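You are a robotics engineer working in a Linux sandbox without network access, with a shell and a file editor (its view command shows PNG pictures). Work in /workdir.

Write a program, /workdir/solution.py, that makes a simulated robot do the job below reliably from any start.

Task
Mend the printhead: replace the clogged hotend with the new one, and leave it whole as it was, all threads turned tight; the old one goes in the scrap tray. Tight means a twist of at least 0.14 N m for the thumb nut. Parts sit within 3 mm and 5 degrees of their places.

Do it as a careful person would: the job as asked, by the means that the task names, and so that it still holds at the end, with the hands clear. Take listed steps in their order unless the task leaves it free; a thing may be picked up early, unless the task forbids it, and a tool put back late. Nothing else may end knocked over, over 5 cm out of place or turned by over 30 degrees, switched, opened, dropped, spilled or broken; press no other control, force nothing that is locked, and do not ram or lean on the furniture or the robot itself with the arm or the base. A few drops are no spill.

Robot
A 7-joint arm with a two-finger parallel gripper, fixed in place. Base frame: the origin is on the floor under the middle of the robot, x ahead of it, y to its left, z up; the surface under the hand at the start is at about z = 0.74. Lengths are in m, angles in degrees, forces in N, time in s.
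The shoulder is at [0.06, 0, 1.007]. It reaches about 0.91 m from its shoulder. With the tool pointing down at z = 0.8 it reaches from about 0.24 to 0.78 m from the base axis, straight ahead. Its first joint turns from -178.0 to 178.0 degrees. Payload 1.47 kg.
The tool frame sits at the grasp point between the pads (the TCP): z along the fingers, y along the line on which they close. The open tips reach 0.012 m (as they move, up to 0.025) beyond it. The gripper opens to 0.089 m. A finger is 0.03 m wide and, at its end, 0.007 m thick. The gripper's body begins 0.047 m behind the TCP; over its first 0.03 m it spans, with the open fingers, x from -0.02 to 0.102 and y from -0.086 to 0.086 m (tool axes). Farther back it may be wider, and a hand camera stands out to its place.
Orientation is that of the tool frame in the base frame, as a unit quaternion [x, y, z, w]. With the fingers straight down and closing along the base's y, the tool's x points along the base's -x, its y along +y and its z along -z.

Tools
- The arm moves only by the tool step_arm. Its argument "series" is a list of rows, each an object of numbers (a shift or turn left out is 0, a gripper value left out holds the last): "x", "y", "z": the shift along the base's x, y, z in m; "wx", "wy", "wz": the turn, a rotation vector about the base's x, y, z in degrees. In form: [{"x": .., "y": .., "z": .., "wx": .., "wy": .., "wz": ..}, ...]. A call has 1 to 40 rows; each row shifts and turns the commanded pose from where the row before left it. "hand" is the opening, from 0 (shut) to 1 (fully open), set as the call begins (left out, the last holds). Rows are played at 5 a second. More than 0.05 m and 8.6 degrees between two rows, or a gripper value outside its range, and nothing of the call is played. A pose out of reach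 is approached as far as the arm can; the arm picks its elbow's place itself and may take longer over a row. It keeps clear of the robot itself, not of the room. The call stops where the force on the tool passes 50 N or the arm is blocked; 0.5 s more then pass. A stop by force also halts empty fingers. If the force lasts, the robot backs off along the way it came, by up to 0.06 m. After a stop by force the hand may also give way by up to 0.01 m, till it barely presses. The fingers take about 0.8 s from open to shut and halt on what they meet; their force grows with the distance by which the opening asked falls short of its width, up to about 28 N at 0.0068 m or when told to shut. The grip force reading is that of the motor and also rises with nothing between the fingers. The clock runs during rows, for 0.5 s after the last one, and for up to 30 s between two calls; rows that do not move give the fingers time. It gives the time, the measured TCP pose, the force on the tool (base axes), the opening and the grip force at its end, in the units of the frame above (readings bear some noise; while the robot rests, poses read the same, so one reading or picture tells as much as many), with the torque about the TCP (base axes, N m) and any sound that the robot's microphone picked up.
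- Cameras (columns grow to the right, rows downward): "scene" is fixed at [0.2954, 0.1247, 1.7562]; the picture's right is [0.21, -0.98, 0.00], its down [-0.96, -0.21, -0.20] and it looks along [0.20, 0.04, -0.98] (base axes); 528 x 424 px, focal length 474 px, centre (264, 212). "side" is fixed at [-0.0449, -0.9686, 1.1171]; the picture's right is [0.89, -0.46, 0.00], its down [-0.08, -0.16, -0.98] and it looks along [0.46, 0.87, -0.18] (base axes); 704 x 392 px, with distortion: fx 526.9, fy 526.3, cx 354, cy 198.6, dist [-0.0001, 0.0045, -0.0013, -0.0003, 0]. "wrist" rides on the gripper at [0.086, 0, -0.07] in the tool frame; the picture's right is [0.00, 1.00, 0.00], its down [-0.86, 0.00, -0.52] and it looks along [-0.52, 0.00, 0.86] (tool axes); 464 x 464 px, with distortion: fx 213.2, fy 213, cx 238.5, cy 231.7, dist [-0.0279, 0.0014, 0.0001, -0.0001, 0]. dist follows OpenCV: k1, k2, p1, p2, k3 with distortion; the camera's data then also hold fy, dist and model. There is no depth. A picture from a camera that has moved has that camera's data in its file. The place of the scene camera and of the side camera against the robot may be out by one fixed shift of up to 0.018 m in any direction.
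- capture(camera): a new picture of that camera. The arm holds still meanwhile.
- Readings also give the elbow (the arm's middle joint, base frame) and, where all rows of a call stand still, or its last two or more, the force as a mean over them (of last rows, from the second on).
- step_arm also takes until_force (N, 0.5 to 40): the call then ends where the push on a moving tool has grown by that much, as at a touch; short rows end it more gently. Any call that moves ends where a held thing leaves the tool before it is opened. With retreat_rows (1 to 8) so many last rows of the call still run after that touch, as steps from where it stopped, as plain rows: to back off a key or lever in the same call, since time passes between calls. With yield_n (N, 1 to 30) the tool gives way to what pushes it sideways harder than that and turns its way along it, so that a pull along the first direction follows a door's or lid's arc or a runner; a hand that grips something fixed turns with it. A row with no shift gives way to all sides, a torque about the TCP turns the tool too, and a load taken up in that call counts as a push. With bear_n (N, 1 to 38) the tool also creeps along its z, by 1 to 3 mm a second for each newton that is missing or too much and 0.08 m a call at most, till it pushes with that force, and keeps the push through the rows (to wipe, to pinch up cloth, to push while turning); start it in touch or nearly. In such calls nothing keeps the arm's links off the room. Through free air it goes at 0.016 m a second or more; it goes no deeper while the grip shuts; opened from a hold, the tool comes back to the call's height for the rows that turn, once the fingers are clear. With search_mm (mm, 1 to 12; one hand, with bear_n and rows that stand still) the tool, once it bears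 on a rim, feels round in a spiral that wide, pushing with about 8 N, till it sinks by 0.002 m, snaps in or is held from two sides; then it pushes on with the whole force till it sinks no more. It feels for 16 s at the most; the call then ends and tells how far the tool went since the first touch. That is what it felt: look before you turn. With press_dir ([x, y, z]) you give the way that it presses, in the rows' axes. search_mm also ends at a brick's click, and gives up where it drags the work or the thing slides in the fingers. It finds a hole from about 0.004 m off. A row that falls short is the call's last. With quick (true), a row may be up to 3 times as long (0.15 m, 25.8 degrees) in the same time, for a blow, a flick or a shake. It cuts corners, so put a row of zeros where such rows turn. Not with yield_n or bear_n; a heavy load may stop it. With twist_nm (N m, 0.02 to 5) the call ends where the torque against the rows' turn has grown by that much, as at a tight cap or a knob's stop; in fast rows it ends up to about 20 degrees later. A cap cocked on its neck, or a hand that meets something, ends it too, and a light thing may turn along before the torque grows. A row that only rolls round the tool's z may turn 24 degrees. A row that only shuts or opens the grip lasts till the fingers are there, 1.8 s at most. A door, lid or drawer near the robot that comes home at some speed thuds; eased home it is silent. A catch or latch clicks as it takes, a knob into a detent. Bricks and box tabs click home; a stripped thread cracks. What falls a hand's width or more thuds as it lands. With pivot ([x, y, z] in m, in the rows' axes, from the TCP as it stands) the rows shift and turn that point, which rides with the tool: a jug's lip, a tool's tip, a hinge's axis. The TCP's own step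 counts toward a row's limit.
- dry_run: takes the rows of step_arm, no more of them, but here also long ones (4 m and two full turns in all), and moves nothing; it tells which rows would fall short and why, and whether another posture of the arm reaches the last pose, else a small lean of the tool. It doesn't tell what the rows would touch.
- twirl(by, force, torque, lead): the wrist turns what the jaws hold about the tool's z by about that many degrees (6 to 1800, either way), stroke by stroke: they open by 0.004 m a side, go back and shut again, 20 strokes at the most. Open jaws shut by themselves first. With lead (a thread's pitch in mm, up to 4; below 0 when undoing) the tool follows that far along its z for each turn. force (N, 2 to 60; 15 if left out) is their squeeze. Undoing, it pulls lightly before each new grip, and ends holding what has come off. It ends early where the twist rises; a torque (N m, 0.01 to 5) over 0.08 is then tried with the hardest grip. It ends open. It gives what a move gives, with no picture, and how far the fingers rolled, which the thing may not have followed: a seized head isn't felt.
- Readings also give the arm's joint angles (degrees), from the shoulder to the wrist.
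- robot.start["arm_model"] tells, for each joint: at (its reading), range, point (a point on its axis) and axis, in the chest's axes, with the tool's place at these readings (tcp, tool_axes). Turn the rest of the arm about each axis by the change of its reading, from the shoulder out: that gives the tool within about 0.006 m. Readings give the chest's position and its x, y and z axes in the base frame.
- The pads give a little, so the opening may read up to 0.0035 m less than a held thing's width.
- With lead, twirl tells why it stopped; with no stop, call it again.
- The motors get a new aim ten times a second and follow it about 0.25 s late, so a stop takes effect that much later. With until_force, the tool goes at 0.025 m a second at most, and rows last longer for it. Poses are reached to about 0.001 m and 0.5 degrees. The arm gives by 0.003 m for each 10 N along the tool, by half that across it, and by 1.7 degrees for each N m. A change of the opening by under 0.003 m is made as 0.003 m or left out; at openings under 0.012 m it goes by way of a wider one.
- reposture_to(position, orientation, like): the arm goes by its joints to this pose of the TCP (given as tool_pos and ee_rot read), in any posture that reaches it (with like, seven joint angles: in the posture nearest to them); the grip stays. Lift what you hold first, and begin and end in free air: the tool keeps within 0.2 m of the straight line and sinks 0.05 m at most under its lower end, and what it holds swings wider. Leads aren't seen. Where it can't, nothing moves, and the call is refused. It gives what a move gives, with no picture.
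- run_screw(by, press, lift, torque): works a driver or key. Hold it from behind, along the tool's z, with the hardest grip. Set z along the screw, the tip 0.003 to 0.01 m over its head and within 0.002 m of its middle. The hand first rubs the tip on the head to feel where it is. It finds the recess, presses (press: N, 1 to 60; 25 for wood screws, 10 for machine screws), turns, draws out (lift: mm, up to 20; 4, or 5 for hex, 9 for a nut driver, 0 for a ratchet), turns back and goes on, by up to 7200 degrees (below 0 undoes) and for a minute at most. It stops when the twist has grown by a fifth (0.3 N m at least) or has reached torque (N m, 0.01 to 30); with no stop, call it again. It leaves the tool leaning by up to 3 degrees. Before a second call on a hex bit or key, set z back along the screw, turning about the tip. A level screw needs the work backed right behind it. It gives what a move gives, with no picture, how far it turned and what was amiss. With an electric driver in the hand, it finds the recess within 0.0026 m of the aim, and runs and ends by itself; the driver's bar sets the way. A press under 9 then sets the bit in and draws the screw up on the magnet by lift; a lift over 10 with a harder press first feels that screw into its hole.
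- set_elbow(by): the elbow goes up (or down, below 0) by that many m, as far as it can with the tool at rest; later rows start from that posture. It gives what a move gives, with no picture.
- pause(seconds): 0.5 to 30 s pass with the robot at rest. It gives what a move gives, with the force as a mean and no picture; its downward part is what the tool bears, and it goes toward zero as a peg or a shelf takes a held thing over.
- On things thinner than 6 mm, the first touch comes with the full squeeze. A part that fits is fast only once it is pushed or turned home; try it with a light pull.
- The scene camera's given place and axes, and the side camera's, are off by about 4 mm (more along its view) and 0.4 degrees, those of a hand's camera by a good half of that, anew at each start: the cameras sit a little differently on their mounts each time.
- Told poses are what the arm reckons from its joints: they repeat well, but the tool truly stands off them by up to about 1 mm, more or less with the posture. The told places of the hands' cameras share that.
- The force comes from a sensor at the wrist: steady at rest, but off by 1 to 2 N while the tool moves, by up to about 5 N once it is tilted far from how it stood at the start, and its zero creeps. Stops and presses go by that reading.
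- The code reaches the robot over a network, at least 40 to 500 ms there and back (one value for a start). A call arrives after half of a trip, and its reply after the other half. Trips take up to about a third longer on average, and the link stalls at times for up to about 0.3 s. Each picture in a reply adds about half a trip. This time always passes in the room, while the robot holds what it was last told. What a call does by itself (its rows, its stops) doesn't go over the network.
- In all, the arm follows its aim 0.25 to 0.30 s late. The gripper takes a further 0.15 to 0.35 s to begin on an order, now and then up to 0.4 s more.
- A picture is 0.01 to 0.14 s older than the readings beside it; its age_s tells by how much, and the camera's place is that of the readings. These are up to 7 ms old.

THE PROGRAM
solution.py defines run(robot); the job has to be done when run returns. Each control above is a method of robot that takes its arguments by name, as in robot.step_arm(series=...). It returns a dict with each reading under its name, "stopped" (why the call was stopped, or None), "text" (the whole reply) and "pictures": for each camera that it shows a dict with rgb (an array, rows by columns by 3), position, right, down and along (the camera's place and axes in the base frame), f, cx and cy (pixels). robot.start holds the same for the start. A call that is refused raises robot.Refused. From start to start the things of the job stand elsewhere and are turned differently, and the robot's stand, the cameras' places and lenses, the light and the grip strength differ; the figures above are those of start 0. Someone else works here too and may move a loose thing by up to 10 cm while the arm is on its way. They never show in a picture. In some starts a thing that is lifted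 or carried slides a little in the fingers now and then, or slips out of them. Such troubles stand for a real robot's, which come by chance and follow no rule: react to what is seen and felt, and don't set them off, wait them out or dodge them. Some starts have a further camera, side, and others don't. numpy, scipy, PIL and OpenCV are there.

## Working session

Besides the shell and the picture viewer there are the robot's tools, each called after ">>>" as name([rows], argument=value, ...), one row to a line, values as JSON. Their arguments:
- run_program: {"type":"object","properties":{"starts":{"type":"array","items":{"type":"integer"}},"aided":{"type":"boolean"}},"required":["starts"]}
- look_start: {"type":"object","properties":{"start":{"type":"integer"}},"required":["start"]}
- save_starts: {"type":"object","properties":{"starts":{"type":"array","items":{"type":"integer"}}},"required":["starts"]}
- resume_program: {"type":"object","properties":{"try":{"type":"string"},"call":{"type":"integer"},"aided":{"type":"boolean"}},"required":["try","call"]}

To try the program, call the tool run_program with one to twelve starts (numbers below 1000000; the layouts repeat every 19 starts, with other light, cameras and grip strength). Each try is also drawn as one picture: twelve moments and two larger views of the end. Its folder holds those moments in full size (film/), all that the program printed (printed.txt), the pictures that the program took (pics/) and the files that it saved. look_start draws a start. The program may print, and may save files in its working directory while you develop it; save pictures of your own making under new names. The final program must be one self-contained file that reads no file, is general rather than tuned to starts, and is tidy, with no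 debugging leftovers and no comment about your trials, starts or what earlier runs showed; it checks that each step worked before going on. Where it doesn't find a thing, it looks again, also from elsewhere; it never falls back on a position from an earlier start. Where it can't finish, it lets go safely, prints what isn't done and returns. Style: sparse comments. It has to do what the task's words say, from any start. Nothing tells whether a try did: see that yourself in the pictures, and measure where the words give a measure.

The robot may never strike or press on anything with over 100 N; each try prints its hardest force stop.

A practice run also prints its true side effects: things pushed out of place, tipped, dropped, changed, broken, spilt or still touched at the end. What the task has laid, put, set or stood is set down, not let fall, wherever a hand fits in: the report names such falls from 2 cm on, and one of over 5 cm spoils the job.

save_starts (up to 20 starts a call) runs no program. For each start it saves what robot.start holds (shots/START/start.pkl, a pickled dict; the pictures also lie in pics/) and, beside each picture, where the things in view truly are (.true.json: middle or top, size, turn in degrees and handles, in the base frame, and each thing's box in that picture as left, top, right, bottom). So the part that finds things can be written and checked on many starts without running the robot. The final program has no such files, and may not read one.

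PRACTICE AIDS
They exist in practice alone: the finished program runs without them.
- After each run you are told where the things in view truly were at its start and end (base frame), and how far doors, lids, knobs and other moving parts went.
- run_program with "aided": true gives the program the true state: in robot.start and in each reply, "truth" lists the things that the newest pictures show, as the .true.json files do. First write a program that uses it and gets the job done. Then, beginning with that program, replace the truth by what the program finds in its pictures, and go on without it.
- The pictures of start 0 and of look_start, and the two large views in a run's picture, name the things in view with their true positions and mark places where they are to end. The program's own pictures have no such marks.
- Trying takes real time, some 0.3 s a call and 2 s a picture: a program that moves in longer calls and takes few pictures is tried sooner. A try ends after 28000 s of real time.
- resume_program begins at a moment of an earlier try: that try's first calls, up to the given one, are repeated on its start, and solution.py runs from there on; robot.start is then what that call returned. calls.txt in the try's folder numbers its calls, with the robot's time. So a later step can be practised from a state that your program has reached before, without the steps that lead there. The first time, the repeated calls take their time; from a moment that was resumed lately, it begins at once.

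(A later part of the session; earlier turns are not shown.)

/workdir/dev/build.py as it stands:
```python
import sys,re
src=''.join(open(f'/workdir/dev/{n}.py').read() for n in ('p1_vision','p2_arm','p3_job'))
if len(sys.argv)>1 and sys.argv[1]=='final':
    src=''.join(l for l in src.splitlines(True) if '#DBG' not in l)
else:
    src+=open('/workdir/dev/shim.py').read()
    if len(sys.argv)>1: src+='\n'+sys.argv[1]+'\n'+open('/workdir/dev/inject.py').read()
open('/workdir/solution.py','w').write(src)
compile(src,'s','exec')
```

View /workdir/pics/v.png

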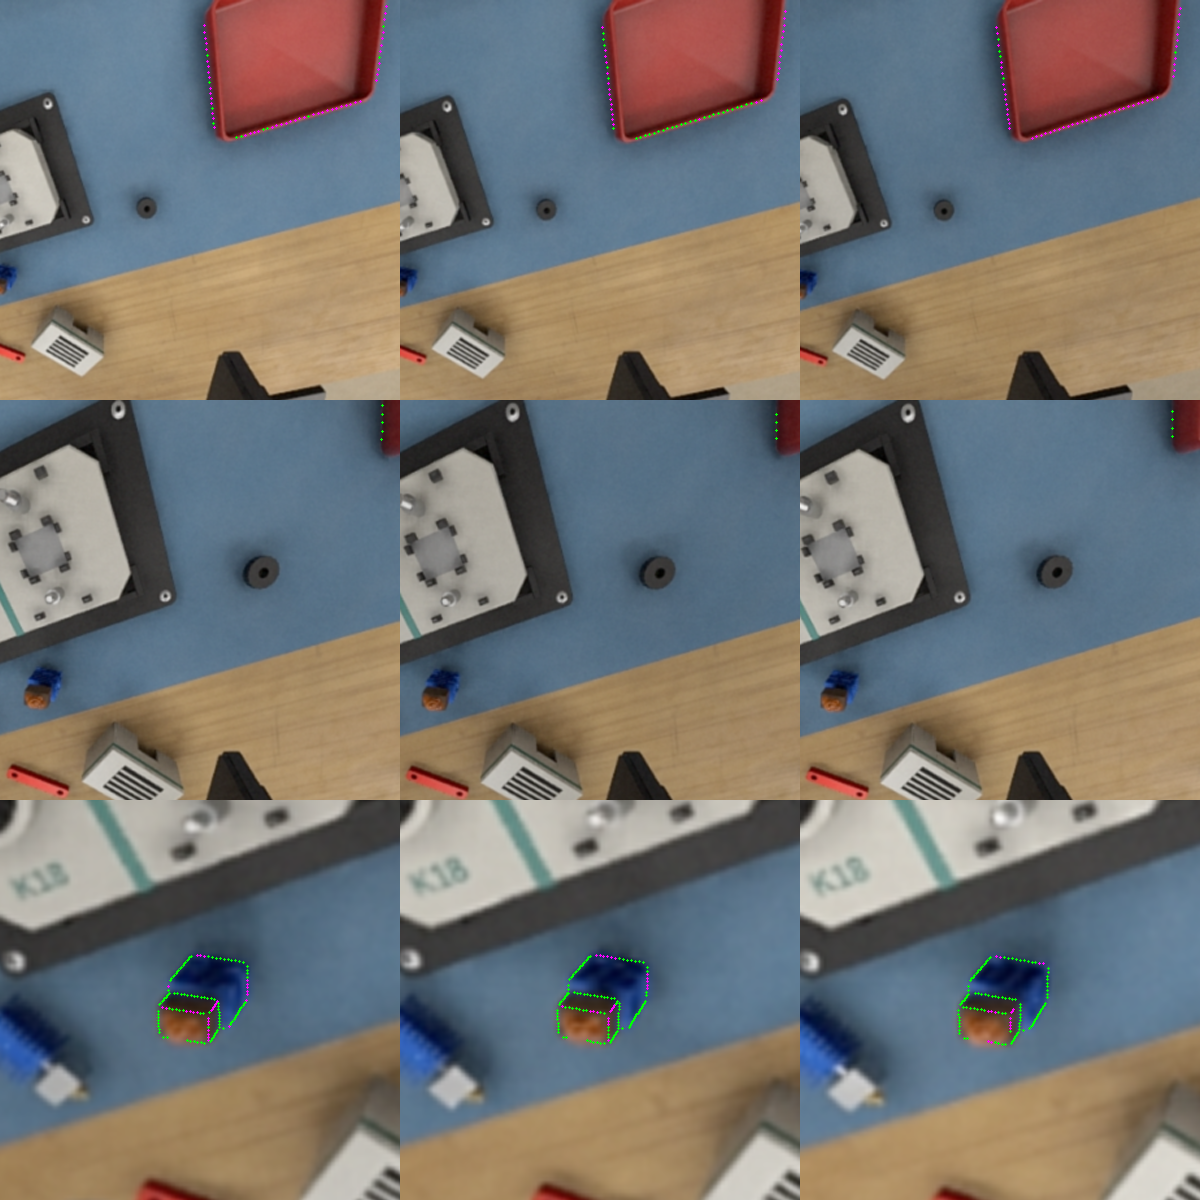

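```bash
cd /workdir/dev && wc -l p1_vision.py p2_arm.py p3_job.py shim.py inject.py build.py && cat p2_arm.py
```

```text
  581 p1_vision.py
  122 p2_arm.py
  766 p3_job.py
   36 shim.py
   44 inject.py
    9 build.py
 1558 total


# ---------------------------------------------------------------- the arm

FULL_OPENING = 0.089
STILL = [{'x': 0.0}]


class Arm:
    def __init__(self, robot):
        self.robot = robot
        self.read(robot.start)
        self.mount = np.eye(4)
        self.opening = FULL_OPENING
        self.eye = carry(inverse(self.tool), robot.start['pictures']['wrist']['position'])
        model = robot.start['arm_model']
        joints, axis = np.array(model['point']), np.array(model['axis'][6])
        self.shoulder = joints[1] + robot.start['chest position']
        self.span = np.linalg.norm(joints[3] - joints[1]) + np.linalg.norm(joints[5] - joints[3])
        hand = model['tcp'] - joints[5]
        self.hand_length, self.wrist_offset = abs(hand @ axis), np.linalg.norm(np.cross(hand, axis))

    def read(self, reply):
        self.tool = pose(reply['tool_pos'])
        self.tool[:3, :3] = Rotation.from_quat(reply['ee_rot']).as_matrix()
        self.width = reply['grip_width']
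        self.roll = reply['joint angles'][6]
        self.text = reply['text']
        log('      ', reply['t'], np.round(self.tool[:3, 3] * 1e3, 1), f'yaw {yaw_of(self.tool @ DOWN):.1f} lean {tilt_of(self.tool @ DOWN):.1f}', 'F', reply.get('mean force', reply['force']), 'w', self.width, 'j', [round(j) for j in reply['joint angles']], reply['stopped'] or '', [l for l in self.text.split('\n') if l.startswith('heard')] or '') #DBG
        remember(self, reply) #DBG
        return reply['stopped']

    def heading(self, point):
        return np.degrees(np.arctan2(*(point[:2] - self.shoulder[:2])[::-1]))

    def twist(self, T):
        """About the angle of the last joint at this tool pose."""
        return wrap(self.heading(T[:3, 3]) - yaw_of(T @ DOWN) + 180)

    def slack(self, T):
        """How far this tool pose lies within the arm's reach."""
        d = T[:3, 3] - self.hand_length * T[:3, 2] - self.shoulder
        along = d @ T[:3, 2]
        return self.span - np.hypot(np.sqrt(d @ d - along ** 2) - self.wrist_offset, along)

    def reaches(self, T):
        return self.slack(T) > 0.008 and abs(self.twist(T)) < 160 and np.hypot(*T[:2, 3]) > 0.26

    def upright(self, point, twist=0.0):
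        return pose(point, self.heading(point) + 180 - twist) @ DOWN

    def line(self, A, B, step, degrees=7.5):
        """Poses from A to B, turning the way round that the last joint allows."""
        start = self.twist(A)
        if abs(start) > 120 and angle(A, self.tool) < 30:
            start = self.roll + wrap(start - self.roll)
        yaw = wrap(self.heading(B[:3, 3]) - self.heading(A[:3, 3])) + start - self.twist(B)
        if angle(A, B) < 10:
            yaw = 0.0
        rest = turn_between(A, spin(Z, -yaw) @ B)
        n = int(np.ceil(max(gap(A, B) / step, (abs(yaw) + np.linalg.norm(rest)) / degrees) - 1e-6))
        poses = [spin(Z, s * yaw) @ spin(rest, s) @ A for s in np.linspace(0, 1, n + 1)[1:]]
        for k, T in enumerate(poses, 1):
            T[:3, 3] = A[:3, 3] + (B - A)[:3, 3] * k / n
        return poses

    def play(self, rows, **options):
        log('    play', len(rows), options) #DBG
        for first in range(0, len(rows), 40):
            stopped = self.read(self.robot.step_arm(series=rows[first:first + 40], **options))
            if stopped:
                return stopped

    def move(self, *targets, step=0.04, turn=True, rest=0, **options):
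        """Along straight lines through the targets; gives the reason if it was stopped."""
        poses = [self.tool]
        for target in targets:
            poses += self.line(poses[-1], target, step)
        rows = [dict(zip(('x', 'y', 'z', 'wx', 'wy', 'wz'), map(float, [*(B - A)[:3, 3], *(turn_between(A, B) * turn)])))
                for A, B in zip(poses, poses[1:])]
        return self.play(rows + STILL * rest, **options)

    def settle(self, target):
        """Work off what a move left of its error."""
        for _ in range(4):
            turn = angle(self.tool, target) > 0.4
            if gap(self.tool, target) < 0.3 * MM and not turn:
                break
            if self.move(target, step=0.005, turn=turn):
                raise Mishap('the hand met something')

    def feel(self, depth, force, step=0.002):
        """Straight down till a touch; tells whether it was stopped."""
        return bool(self.move(raised(self.tool, -depth), step=step, turn=False, until_force=force))

    def twirl(self, **options):
        return self.read(self.robot.twirl(**options)) or ''

    def set_opening(self, width):
        self.opening = float(np.clip(width, 0, FULL_OPENING))
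        if abs(self.opening - self.width) > MM:
            self.play(STILL * 3, hand=self.opening / FULL_OPENING)

    def unfold(self):
        """Into a posture with the elbow up and the last joint in the middle of its range."""
        heading = float(np.clip(self.heading(self.tool[:3, 3]), -40, 40))
        point = carry(pose(self.shoulder, heading), (0.33, 0, 0))
        point[2] = self.tool[2, 3]
        home = Rotation.from_matrix(self.upright(point)[:3, :3]).as_quat()
        try:
            self.read(self.robot.reposture_to(position=point.tolist(), orientation=home.tolist(),
                                              like=[heading, -10, 0, 120, 0, 70, 0]))
        except self.robot.Refused:
            self.move(self.upright(point))

    def picture(self, camera='wrist'):
        reply = self.robot.capture(camera=camera)
        data = reply['pictures'][camera]
        remember(self, reply, camera) #DBG
        if camera != 'wrist':
            return Picture(data)
        return Picture(data, [(hand_model(self.width, whole=False), self.tool)], self.mount)
```

```bash
cd /workdir/dev && sed -n 1,420p p3_job.py
```

```text
# ---------------------------------------------------------------- parts and grips

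LEANS = (0, -8, 8, -16, 16, -24, 24, -30, 30, 38, 45, 53, 60)
SKEWS = (0, -2.5, 2.5, -5, 5)


class Grip:
    """Fingers closing along an axis of a part, their tips at one of the depths beyond `centre` (part frame, mm).

    `fits` marks a grip firm enough to bring the part to its seat."""

    def __init__(self, axis, width, depths, centre=(0, 0, 0), offsets=(0,), cost=0.0, fits=False):
        self.axis, self.width, self.centre = axis, width * MM, MM * np.array(centre)
        self.depths, self.offsets, self.cost, self.fits = depths, offsets, cost, fits

    def choices(self, T):
        """(cost, tool pose, way in) for each way of taking this grip on a part that lies at T."""
        for closing in np.outer((1, -1), T[:3, :3] @ self.axis):
            if abs(closing[2]) > 0.75:
                return
            down = (closing * closing[2] - Z) / np.sqrt(1 - closing[2] ** 2)
            frame = pose(carry(T, self.centre))
            frame[:3, :3] = np.column_stack([np.cross(closing, down), closing, down])
            for lean, depth, offset in itertools.product(LEANS, self.depths, self.offsets):
                cost = self.cost + 8 * abs(closing[2]) + abs(lean) / 10 + abs(offset) / 5 + 0.6 * (self.depths[0] - depth)
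                yield cost, frame @ spin(Y, lean) @ pose((offset * MM, 0, depth * MM - tip_reach(self.width))), down

    def skewed(self, tool, skew):
        """The tool leaning sideways, one fingertip that many mm above the other; the squeeze then rolls the part."""
        tips = pose((0, 0, tip_reach(self.width) - 5 * MM))
        return tool @ tips @ spin(X, np.degrees(skew * MM / max(self.width, 0.018))) @ inverse(tips)


class Part:
    """`home` is its middle in the printhead's frame; `alike` lists the turns that leave it as it was.

    It may first meet its seat `entry` above home, and has gone in once it is no more than `rest` above (mm)."""

    def __init__(self, name, model, home=(0, 0, 0), entry=0, rest=0, grips=(), alike=(np.eye(4),)):
        self.name, self.model, self.grips, self.alike = name, model, grips, alike
        self.home, self.entry, self.rest = pose(MM * np.array(home)), entry * MM, rest * MM
        self.pose = None
        self.seated = False

    def tilt(self, T):
        return min(tilt_of(T @ turn) for turn in self.alike)


def make_cover():
    offsets = (0, -6, 6, -12, 12)
    return Part('cover', COVER, (0, 0, 51.7), 38, 3.0, [
        Grip(X, 46, (3, 0, -4, -8), offsets=offsets, fits=True),
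        Grip(Y, 80, (3, 0, -4, -8), offsets=offsets, cost=2)])


def make_nut():
    turns = [pose(yaw=yaw) for yaw in range(0, 360, 15)]
    by_its_rim = [Grip(turn[:3, 0], 19.8, (6.5, 4, 2, 0), (0, 0, 2), (0, -5, 5, -9, 9), fits=True) for turn in turns[:12]]
    by_its_faces = Grip(Z, 14, (6, 3), offsets=(0, -6, 6), cost=2)
    return Part('thumb nut', NUT, (0, 26, 61), 8, 7.4, [*by_its_rim, by_its_faces], turns)


def make_bar():
    along = (0, -8, 8, -18, 18)
    return Part('clamp bar', BAR, (0, 0, 50), 16, 2.5, [
        Grip(X, 14, (2.4, 0), offsets=along, fits=True),
        Grip(Y, 68, (2.4, 0), offsets=(0, -5, 5, -9, 9), cost=1),
        Grip(Z, 8, (4, 0), offsets=along, cost=2)], [pose(), spin(X, 180), spin(Y, 180), spin(Z, 180)])


def make_hotend(name, alike):
    offsets = (0, -4, 4, -8, 8, -11, 11)
    return Part(name, HOTEND, (0, 0, 38), 6, 3.6, [
        Grip(X, 48.4, (4, 2.5), (11.2, 0, 0), offsets, fits=True),
        Grip(Y, 22, (5, 2), offsets=offsets),
        Grip(Z, 16, (6, 3), offsets=offsets, cost=1),
        Grip(Y, 18, (5, 3), (23, 0, 0), (-10.5, 10.5), cost=-1),
        Grip(Z, 12, (6, 3), (23, 0, 0), (-10.5, 10.5))], alike)


def set_downs(part, held, width):
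    """(cost, tool pose) for each way of setting a part held so down on the origin, cheapest first.

    A part that lies the wrong way up is turned by leaning the hand, and may tip the last of the way."""
    axis = held[:3, 2] if abs(held[1, 2]) < 0.7 else held[:3, 0]
    hand, options = hand_model(width), []
    for quarter in range(4):
        flat = wrap(90 * quarter - np.degrees(np.arctan2(axis[0], axis[2])))
        for tip in (0, -15, 15, -30, 30):
            if -32 < flat + tip < 62:
                tool = DOWN @ spin(Y, flat + tip)
                own, fingers = part.model.lowest(tool @ held), hand.lowest(tool)
                wrong = part.tilt(DOWN @ spin(Y, flat) @ held)
                cost = wrong / 3 + abs(tip) / 5 + abs(flat + tip) / 15 + max(0, own - fingers) / MM / 2
                options.append((cost, pose((*-(tool @ held)[:2, 3], -min(own, fingers))) @ tool))
    return sorted(options, key=first)


# ---------------------------------------------------------------- the bench

HOVER = 0.05
MARGIN = 0.008
CLUTTER = 0.035
GOOD_MATCH = 0.68
LEAST_SHADE = dict(grey=-0.35, dark=0.6, red=0.55, blue=0.7)
HEATER_BLOCK = MM * grid((21, 23, 25), (-3, 0, 3), (-2, 2))


class Bench:
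    """What stands where, and how the hand gets about and looks at it."""

    def __init__(self, robot):
        self.robot, self.arm = robot, Arm(robot)
        self.cover, self.nut, self.bar, self.tray = make_cover(), make_nut(), make_bar(), Part('scrap tray', TRAY)
        self.new = make_hotend('new hotend', [pose(), spin(X, 180)])
        self.old = make_hotend('clogged hotend', QUARTER_TURNS)
        self.parts = [self.cover, self.nut, self.bar, self.old, self.new, self.tray]
        self.table, self.head, self.leaflet, self.white = 0.74, None, None, None
        self.holding, self.held, self.grip_width = None, None, None
        self.setbacks, self.letdowns = 0, []

    def things(self, *without):
        """All that is known to stand on the table, as (model, pose)."""
        loose = [(p.model, p.pose) for p in self.parts if p is not self.holding and p not in without]
        return [(model, T) for model, T in [(HEAD, self.head), (LEAFLET, self.leaflet), *loose] if T is not None]

    def carried(self, tool):
        return [(self.holding.model, tool @ self.held)] if self.holding else []

    def room(self, tool, width, *without, load=(), floor=0.0):
        """The hand's clearance at this pose."""
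        table = (TABLE, pose((0, 0, self.table + floor)))
        return clearance([(hand_model(width), tool), *load], [table, *self.things(*without)])

    def set_head(self, T):
        self.head = T
        for part in self.parts:
            if part.seated:
                part.pose = T @ part.home

    def whim(self):
        """A little chance in each choice, so that a failed step is not repeated in just the same way."""
        return CHANCE.uniform(0, min(self.setbacks, 3))

    # ---- getting about

    def check_hold(self):
        part, arm = self.holding, self.arm
        if part is None:
            return
        if 'left the tool' in arm.text or arm.width < self.grip_width - 6 * MM:
            self.holding, part.pose = None, arm.tool @ self.held
            raise Mishap(f'the {part.name} slipped out of the fingers')
        if abs(arm.width - self.grip_width) > 2 * MM:
            self.grip_width = arm.width
            raise Mishap(f'the {part.name} shifted in the fingers')

    def go(self, *targets, **options):
        """A move through free air, which must not lose what the hand holds."""
        stopped = self.arm.move(*targets, **options)
        self.check_hold()
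        if stopped:
            raise Mishap(f'a move was stopped: {stopped}')

    def route(self, target):
        """Up, across and down, no higher than the things in the way ask; None if there is no such way."""
        arm = self.arm
        start = arm.tool

        def clear(T):
            load = self.carried(raised(T, -MARGIN))
            return arm.slack(T) > 0.003 and self.room(T, arm.width, load=load, floor=CLUTTER) > MARGIN

        aside = arm.upright((start[:3, 3] + target[:3, 3]) / 2 * (0.8, 0.8, 1), arm.twist(target))
        low, high = sorted((start[2, 3], target[2, 3]))
        for stops in ([start, target], [start, aside, target]):
            for z in (*np.arange(high, high + 0.2, 0.01), *np.arange(low, high, 0.03)[::-1]):
                level = [raised(T, z - T[2, 3]) for T in stops]
                if all(map(clear, [T for A, B in zip(level, level[1:]) for T in arm.line(A, B, 0.015, 12)][::-1])):
                    return [*level, target]

    def travel(self, target):
        route = self.route(target)
        if route is None:
            raise Mishap('there is no clear way')
        self.go(*route, step=0.025 if self.holding else 0.04, rest=2)

    def picture_from(self, tools):
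        """A picture from the first of these tool poses that the hand can get to."""
        for tool in tools:
            roomy = self.arm.reaches(tool) and self.room(tool, self.arm.width, load=self.carried(tool)) > 2 * MARGIN
            if roomy and self.route(tool):
                self.travel(tool)
                return self.arm.picture()
        raise Mishap('there is no room to look from')

    def aim(self, point, height, twist, behind, side=0.0):
        """The tool pose that high above the table with the camera that far behind and beside the point."""
        spot = np.array([*point[:2], self.table + height])
        return self.arm.upright(spot, twist) @ pose((behind - self.arm.eye[0], side, 0))

    def look_at(self, point, height, twist=0.0, behind=0.07):
        distance = np.hypot(*point[:2])
        return self.picture_from(self.aim(point * max(distance - inward, 0.36) / distance, height + lift, twist, behind)
                                 for lift in (0, 0.03, 0.06, 0.1) for inward in (0, 0.03, 0.07, 0.12, 0.2, 0.3))

    def view(self, point, height, part=None, earlier=(), facing=np.zeros(3)):
        """A picture of the spot from where little hides it: from the side it faces, and not as the earlier ones."""
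        arm, options = self.arm, []
        cloud = (*point[:2], self.table) + MM * grid((-15, 0, 15), (-15, 0, 15), (7, 18, 40)).reshape(-1, 3)
        middle, things, hand = cloud.mean(0), self.things(part), hand_model(arm.width, whole=False)
        for twist, lift, behind, side in itertools.product(range(-150, 151, 50), (0, 0.04, 0.1), (0.1, 0.45, 0.8), (0, -0.45, 0.45)):
            distance = height + lift - arm.eye[2]
            tool = self.aim(point, height + lift, twist, behind * distance, side * distance)
            eye = carry(tool, arm.eye)
            shown = 1 - hidden(eye, cloud, [*things, (hand, tool), *self.carried(tool)], 0).mean()
            fresh = min([0.8, *(np.linalg.norm(unit(eye - middle) - unit(p.eye - middle)) for p in earlier)])
            cost = 8 * np.linalg.norm(eye - middle) - 5 * shown - 2.5 * fresh - 5 * min(0.6, unit(eye - middle) @ facing)
            options.append((cost + abs(twist - arm.roll) / 300 + 0.2 * self.whim(), tool))
        return self.picture_from(tool for _, tool in sorted(options, key=first))

    def overviews(self):
        """Pictures of all sides of the printhead and of the whole table, from the fixed camera and the hand's."""
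        arm = self.arm
        yield arm.picture('scene')
        middle = 15
        if self.head is not None:
            middle = arm.heading(self.head[:3, 3])
            for x, y in ((-0.02, 0.065), (-0.15, 0), (-0.02, -0.075), (0.09, 0)):
                yield self.view(carry(self.head, (x, y, 0)), 0.16)
        for turn in (0, 35, -35, 70, -70):
            point = carry(pose(arm.shoulder, middle + turn), (0.45, 0, 0))
            yield self.look_at(point, 0.25, 150 if turn < 0 else -150, 0.13)
            yield arm.picture('scene')
            yield self.look_at(point * 1.3, 0.25)

    # ---- finding the printhead

    def sightings(self, picture, model, faces, others=(), doubt=None, count=8):
        """(merit, pose) for where one picture shows the model lying on the table, best first."""
        height = MM * model.blob[1][2] - model.lowest(pose())
        centres = blobs([picture], model, (0.3, 0), 0.7, [self.table + height], others, count)
        found = [f[1:] for c in centres for f in find([picture], model, c, faces, self.table, others, doubt)[:1]]
        log('  seen', [(round(s, 2), np.round(T[:3, 3] * 1e3).tolist(), round(yaw_of(T)), round(tilt_of(T))) for s, T in sorted(found, key=first, reverse=True)[:3]]) #DBG
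        return sorted(found, key=first, reverse=True)

    def find_head(self):
        start = self.robot.start['pictures']
        fingers = [(hand_model(self.arm.width, whole=False), self.arm.tool)]
        pictures = [] if self.setbacks else [Picture(start['scene']), Picture(start['wrist'], fingers)]
        self.arm.set_opening(FULL_OPENING)
        self.arm.unfold()
        for picture in itertools.chain(pictures, self.overviews()):
            for merit, T in self.sightings(picture, HEAD, FACES[:1], count=16)[:1]:
                if merit > 0.42 and self.survey(T):
                    return True
        raise Trouble('the printhead was not found')

    def survey(self, guess):
        """Fit the printhead's pose and the camera's mount together, from pictures all round it."""
        arm, middle = self.arm, carry(guess, (-0.02, 0, 0))
        pictures = [self.look_at(middle, 0.2, -145)]
        found = self.sightings(pictures[0], HEAD, FACES[:1], count=16)
        if not found or found[0][0] < 0.45:
            return False
        middle = carry(found[0][1], (-0.02, 0, 0))
        for twist, height, behind in ((-70, 0.13, 0.06), (85, 0.2, 0.07), (0, 0.12, 0.07)):
            pictures.append(self.look_at(middle, height, twist, behind))

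        def solve(T, height):
            def state(q):
                return nudged(T, [*q[6:9], 0, 0, q[9]]), nudged(np.eye(4), q[:6])

            spread = [0.003] * 3 + [0.007] * 3 + [0.01, 0.01, height, 0.03]
            return fit(pictures, HEAD, state, spread, [(COVER, T @ self.cover.home)], (8, 6, 6, 4, 3, 2, 2))

        head, mount = solve(found[0][1], 0.005)
        log('survey', np.round(mount[:3, 3] * 1e3, 2), np.round(head[:3, 3] * 1e3, 2), yaw_of(head), support(pictures, HEAD, head, [(COVER, head @ self.cover.home)])) #DBG
        if support(pictures, HEAD, head, [(COVER, head @ self.cover.home)]) < 0.6:
            return False
        self.white = pictures[-1].colour(carry(head, MM * grid(range(-88, -46, 3), range(-39, -18, 3), 30)))
        self.leaflet = find_leaflet(pictures, head, self.white)
        log('leaflet', self.leaflet is not None and (np.round((inverse(head) @ self.leaflet)[:3, 3] * 1e3), wrap(yaw_of(self.leaflet) - yaw_of(head)))) #DBG
        for part in (self.cover, self.nut, self.bar, self.old):
            part.seated = True
        self.set_head(head)
        head, arm.mount = solve(raised(head, self.touch_cover()), 0)
        self.set_head(head)
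        self.table = head[2, 3]
        return True

    def touch_cover(self):
        """How much higher the cover is felt than seen."""
        arm = self.arm
        top = self.cover.pose @ pose((0, 0, COVER.boxes[0, 1, 2] + tip_reach(0)))
        touching = min((top @ pose(yaw=yaw) @ DOWN for yaw in (90, 270)), key=lambda T: abs(arm.twist(T)))
        arm.set_opening(0)
        self.travel(raised(touching, 0.012))
        if not arm.feel(0.024, 2.5, 0.001):
            raise Mishap('the cover is not where it was seen')
        error = (arm.tool - touching)[2, 3]
        log('touch', error) #DBG
        self.go(raised(touching, 0.03))
        return error

    def recheck_head(self, picture):
        """The arm's told poses err a little with its posture, so the printhead is measured anew near each step."""
        others = [(p.model, p.pose) for p in self.parts if p.seated] + self.carried(self.arm.tool)
        T, borne = fit_pose([picture], HEAD, self.head, (1, 1, 0), (0, 0, 0.2), others, reaches=(4, 3, 2, 2))
        log('  head', np.round((T - self.head)[:3, 3] * 1e3, 2), round(wrap(yaw_of(T) - yaw_of(self.head)), 2), round(borne, 2)) #DBG
        if borne > 0.6 and gap(T, self.head) < 3 * MM:
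            self.set_head(T)

    # ---- finding loose things

    def faces(self, part):
        return FACES[:1] if part is self.tray else FACES

    def doubt(self, part, T):
        """Against a pose speaks that it sinks into something or rests on nothing, and that it has failed before."""
        room = clearance([(part.model, T)], [(TABLE, pose((0, 0, self.table))), *self.things(part)])
        sound = -3 * MM < room < 6 * MM or across(T[:3, 3], carry(self.head, part.home[:3, 3])) < 6 * MM
        return 0.25 * (not sound) + 0.06 * sum(gap(T, other) < 0.008 for other in self.letdowns)

    def guesses(self, part):
        """Where the part may be: where it last was, where wider pictures show its like, and all round the base plate."""
        def near():
            if part.pose is not None:
                yield self.view(part.pose[:3, 3], 0.22, part)

        if part.pose is not None:
            yield part.pose[:3, 3]
        others = [thing for thing in self.things(part) if thing[0] not in (HEAD, TRAY)]
        for picture in itertools.chain(near(), self.overviews()):
            found = self.sightings(picture, part.model, self.faces(part), others, lambda T: self.doubt(part, T))
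            yield from [T[:3, 3] for merit, T in found if merit > 0.55 and np.hypot(*T[:2, 3]) < 0.9][:2]
        yield from carry(self.head, MM * grid((-110, -55, 0, 55), (-52, 52), 10).reshape(-1, 3))

    def shade(self, pictures, points, tone):
        """How strong that tone is at the points, against the printhead's white."""
        return np.median([tones(picture.colour(points) / self.white)[tone] for picture in pictures])

    def measure(self, part, pictures, around):
        """(merit, pose) of the part near that point. Lying flat on the table is likelier than raised or leaning."""
        model, others, faces = part.model, self.things(part), self.faces(part)
        tone, anchor, _ = model.blob
        ways = [(1.0, faces, self.table), (0.9, faces, None), (0.8, (), None)][:1 if part is self.tray else 3]

        def doubt(T):
            pale = self.shade(pictures, carry(T, model.interior()), tone) < LEAST_SHADE[tone]
            scorched = self.shade(pictures, carry(T, HEATER_BLOCK), 'brass') > 0.25
            return self.doubt(part, T) + 0.3 * pale + (model is HOTEND and scorched != (part is self.old))

        def search(centre):
            found = [(weight * evidence, merit, T) for weight, *way in ways
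                     for evidence, merit, T in find(pictures, model, centre, *way, others, doubt)[:1]]
            log('    way', [(round(e), round(m, 2), np.round(T[:3, 3] * 1e3).tolist(), round(yaw_of(T)), round(tilt_of(T))) for e, m, T in found if m > 0.45]) #DBG
            return found

        best = (0, 0, None)
        for centre in [around, *blobs(pictures, model, around, 0.07, self.table + np.arange(6, 75, 4) * MM, others, 6)]:
            best = max([best, *search(centre)], key=first)
            if best[1] > 0.75:
                break
        if best[2] is not None:
            best = max([best, *search(carry(best[2], MM * np.array(anchor)))], key=first)
        return best[1:]

    def locate(self, part):
        """Find the loose part and measure its pose from three sides. A poor match counts only if there is no other."""
        log('  locate', part.name) #DBG
        if not self.holding and self.arm.opening < FULL_OPENING:
            self.arm.set_opening(FULL_OPENING)
        height, tried, best = 0.15 if part is self.tray else 0.09, [], (0.35, None)
        for guess in self.guesses(part):
            while best[0] < GOOD_MATCH and all(across(guess, spot) > 0.02 for spot in tried):
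                pictures = []
                for _ in range(3):
                    pictures.append(self.view(guess, height, part, pictures))
                tried.append(guess)
                merit, T = self.measure(part, pictures, guess)
                true_loc(self, part, T, guess, merit) #DBG
                if merit > best[0] and across(guess, T[:3, 3]) < 0.035:
                    best = merit, T
                if merit > 0.45:
                    guess = T[:3, 3]
            if best[0] >= GOOD_MATCH:
                break
        if best[1] is None:
            raise Mishap(f'the {part.name} was not found')
        part.pose = best[1]
        return True

    def find_notch(self):
        """Settle which way round the cover stands, from a look at both of its long sides."""
        cover, others = self.cover, self.things(self.cover)
        sides = [cover.pose, cover.pose @ pose(yaw=180)]
        pictures = [self.view(carry(T, 0.023 * X), 0.09, cover, facing=T[:3, 0]) for T in sides]
        log('  notch', [(len(b), round(b.mean(), 2)) for T in sides for b in [bearing(pictures, NOTCH, T, others)]]) #DBG
        cover.pose = max(sides, key=lambda T: (bearing(pictures, NOTCH, T, others) - 0.2).sum())


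# ---------------------------------------------------------------- the job

TRIES = 16


class Job(Bench):

    # ---- picking up

    def usable(self, tool, width, part, floor=0.0):
        """Whether the hand reaches this pose, can rise from it, and has room there."""
        arm = self.arm
        within = arm.reaches(tool) and arm.slack(raised(tool, HOVER)) > 0.004
        return within and self.room(tool, width, part, floor=floor) > 0.2 * MM

    def places(self, part):
```

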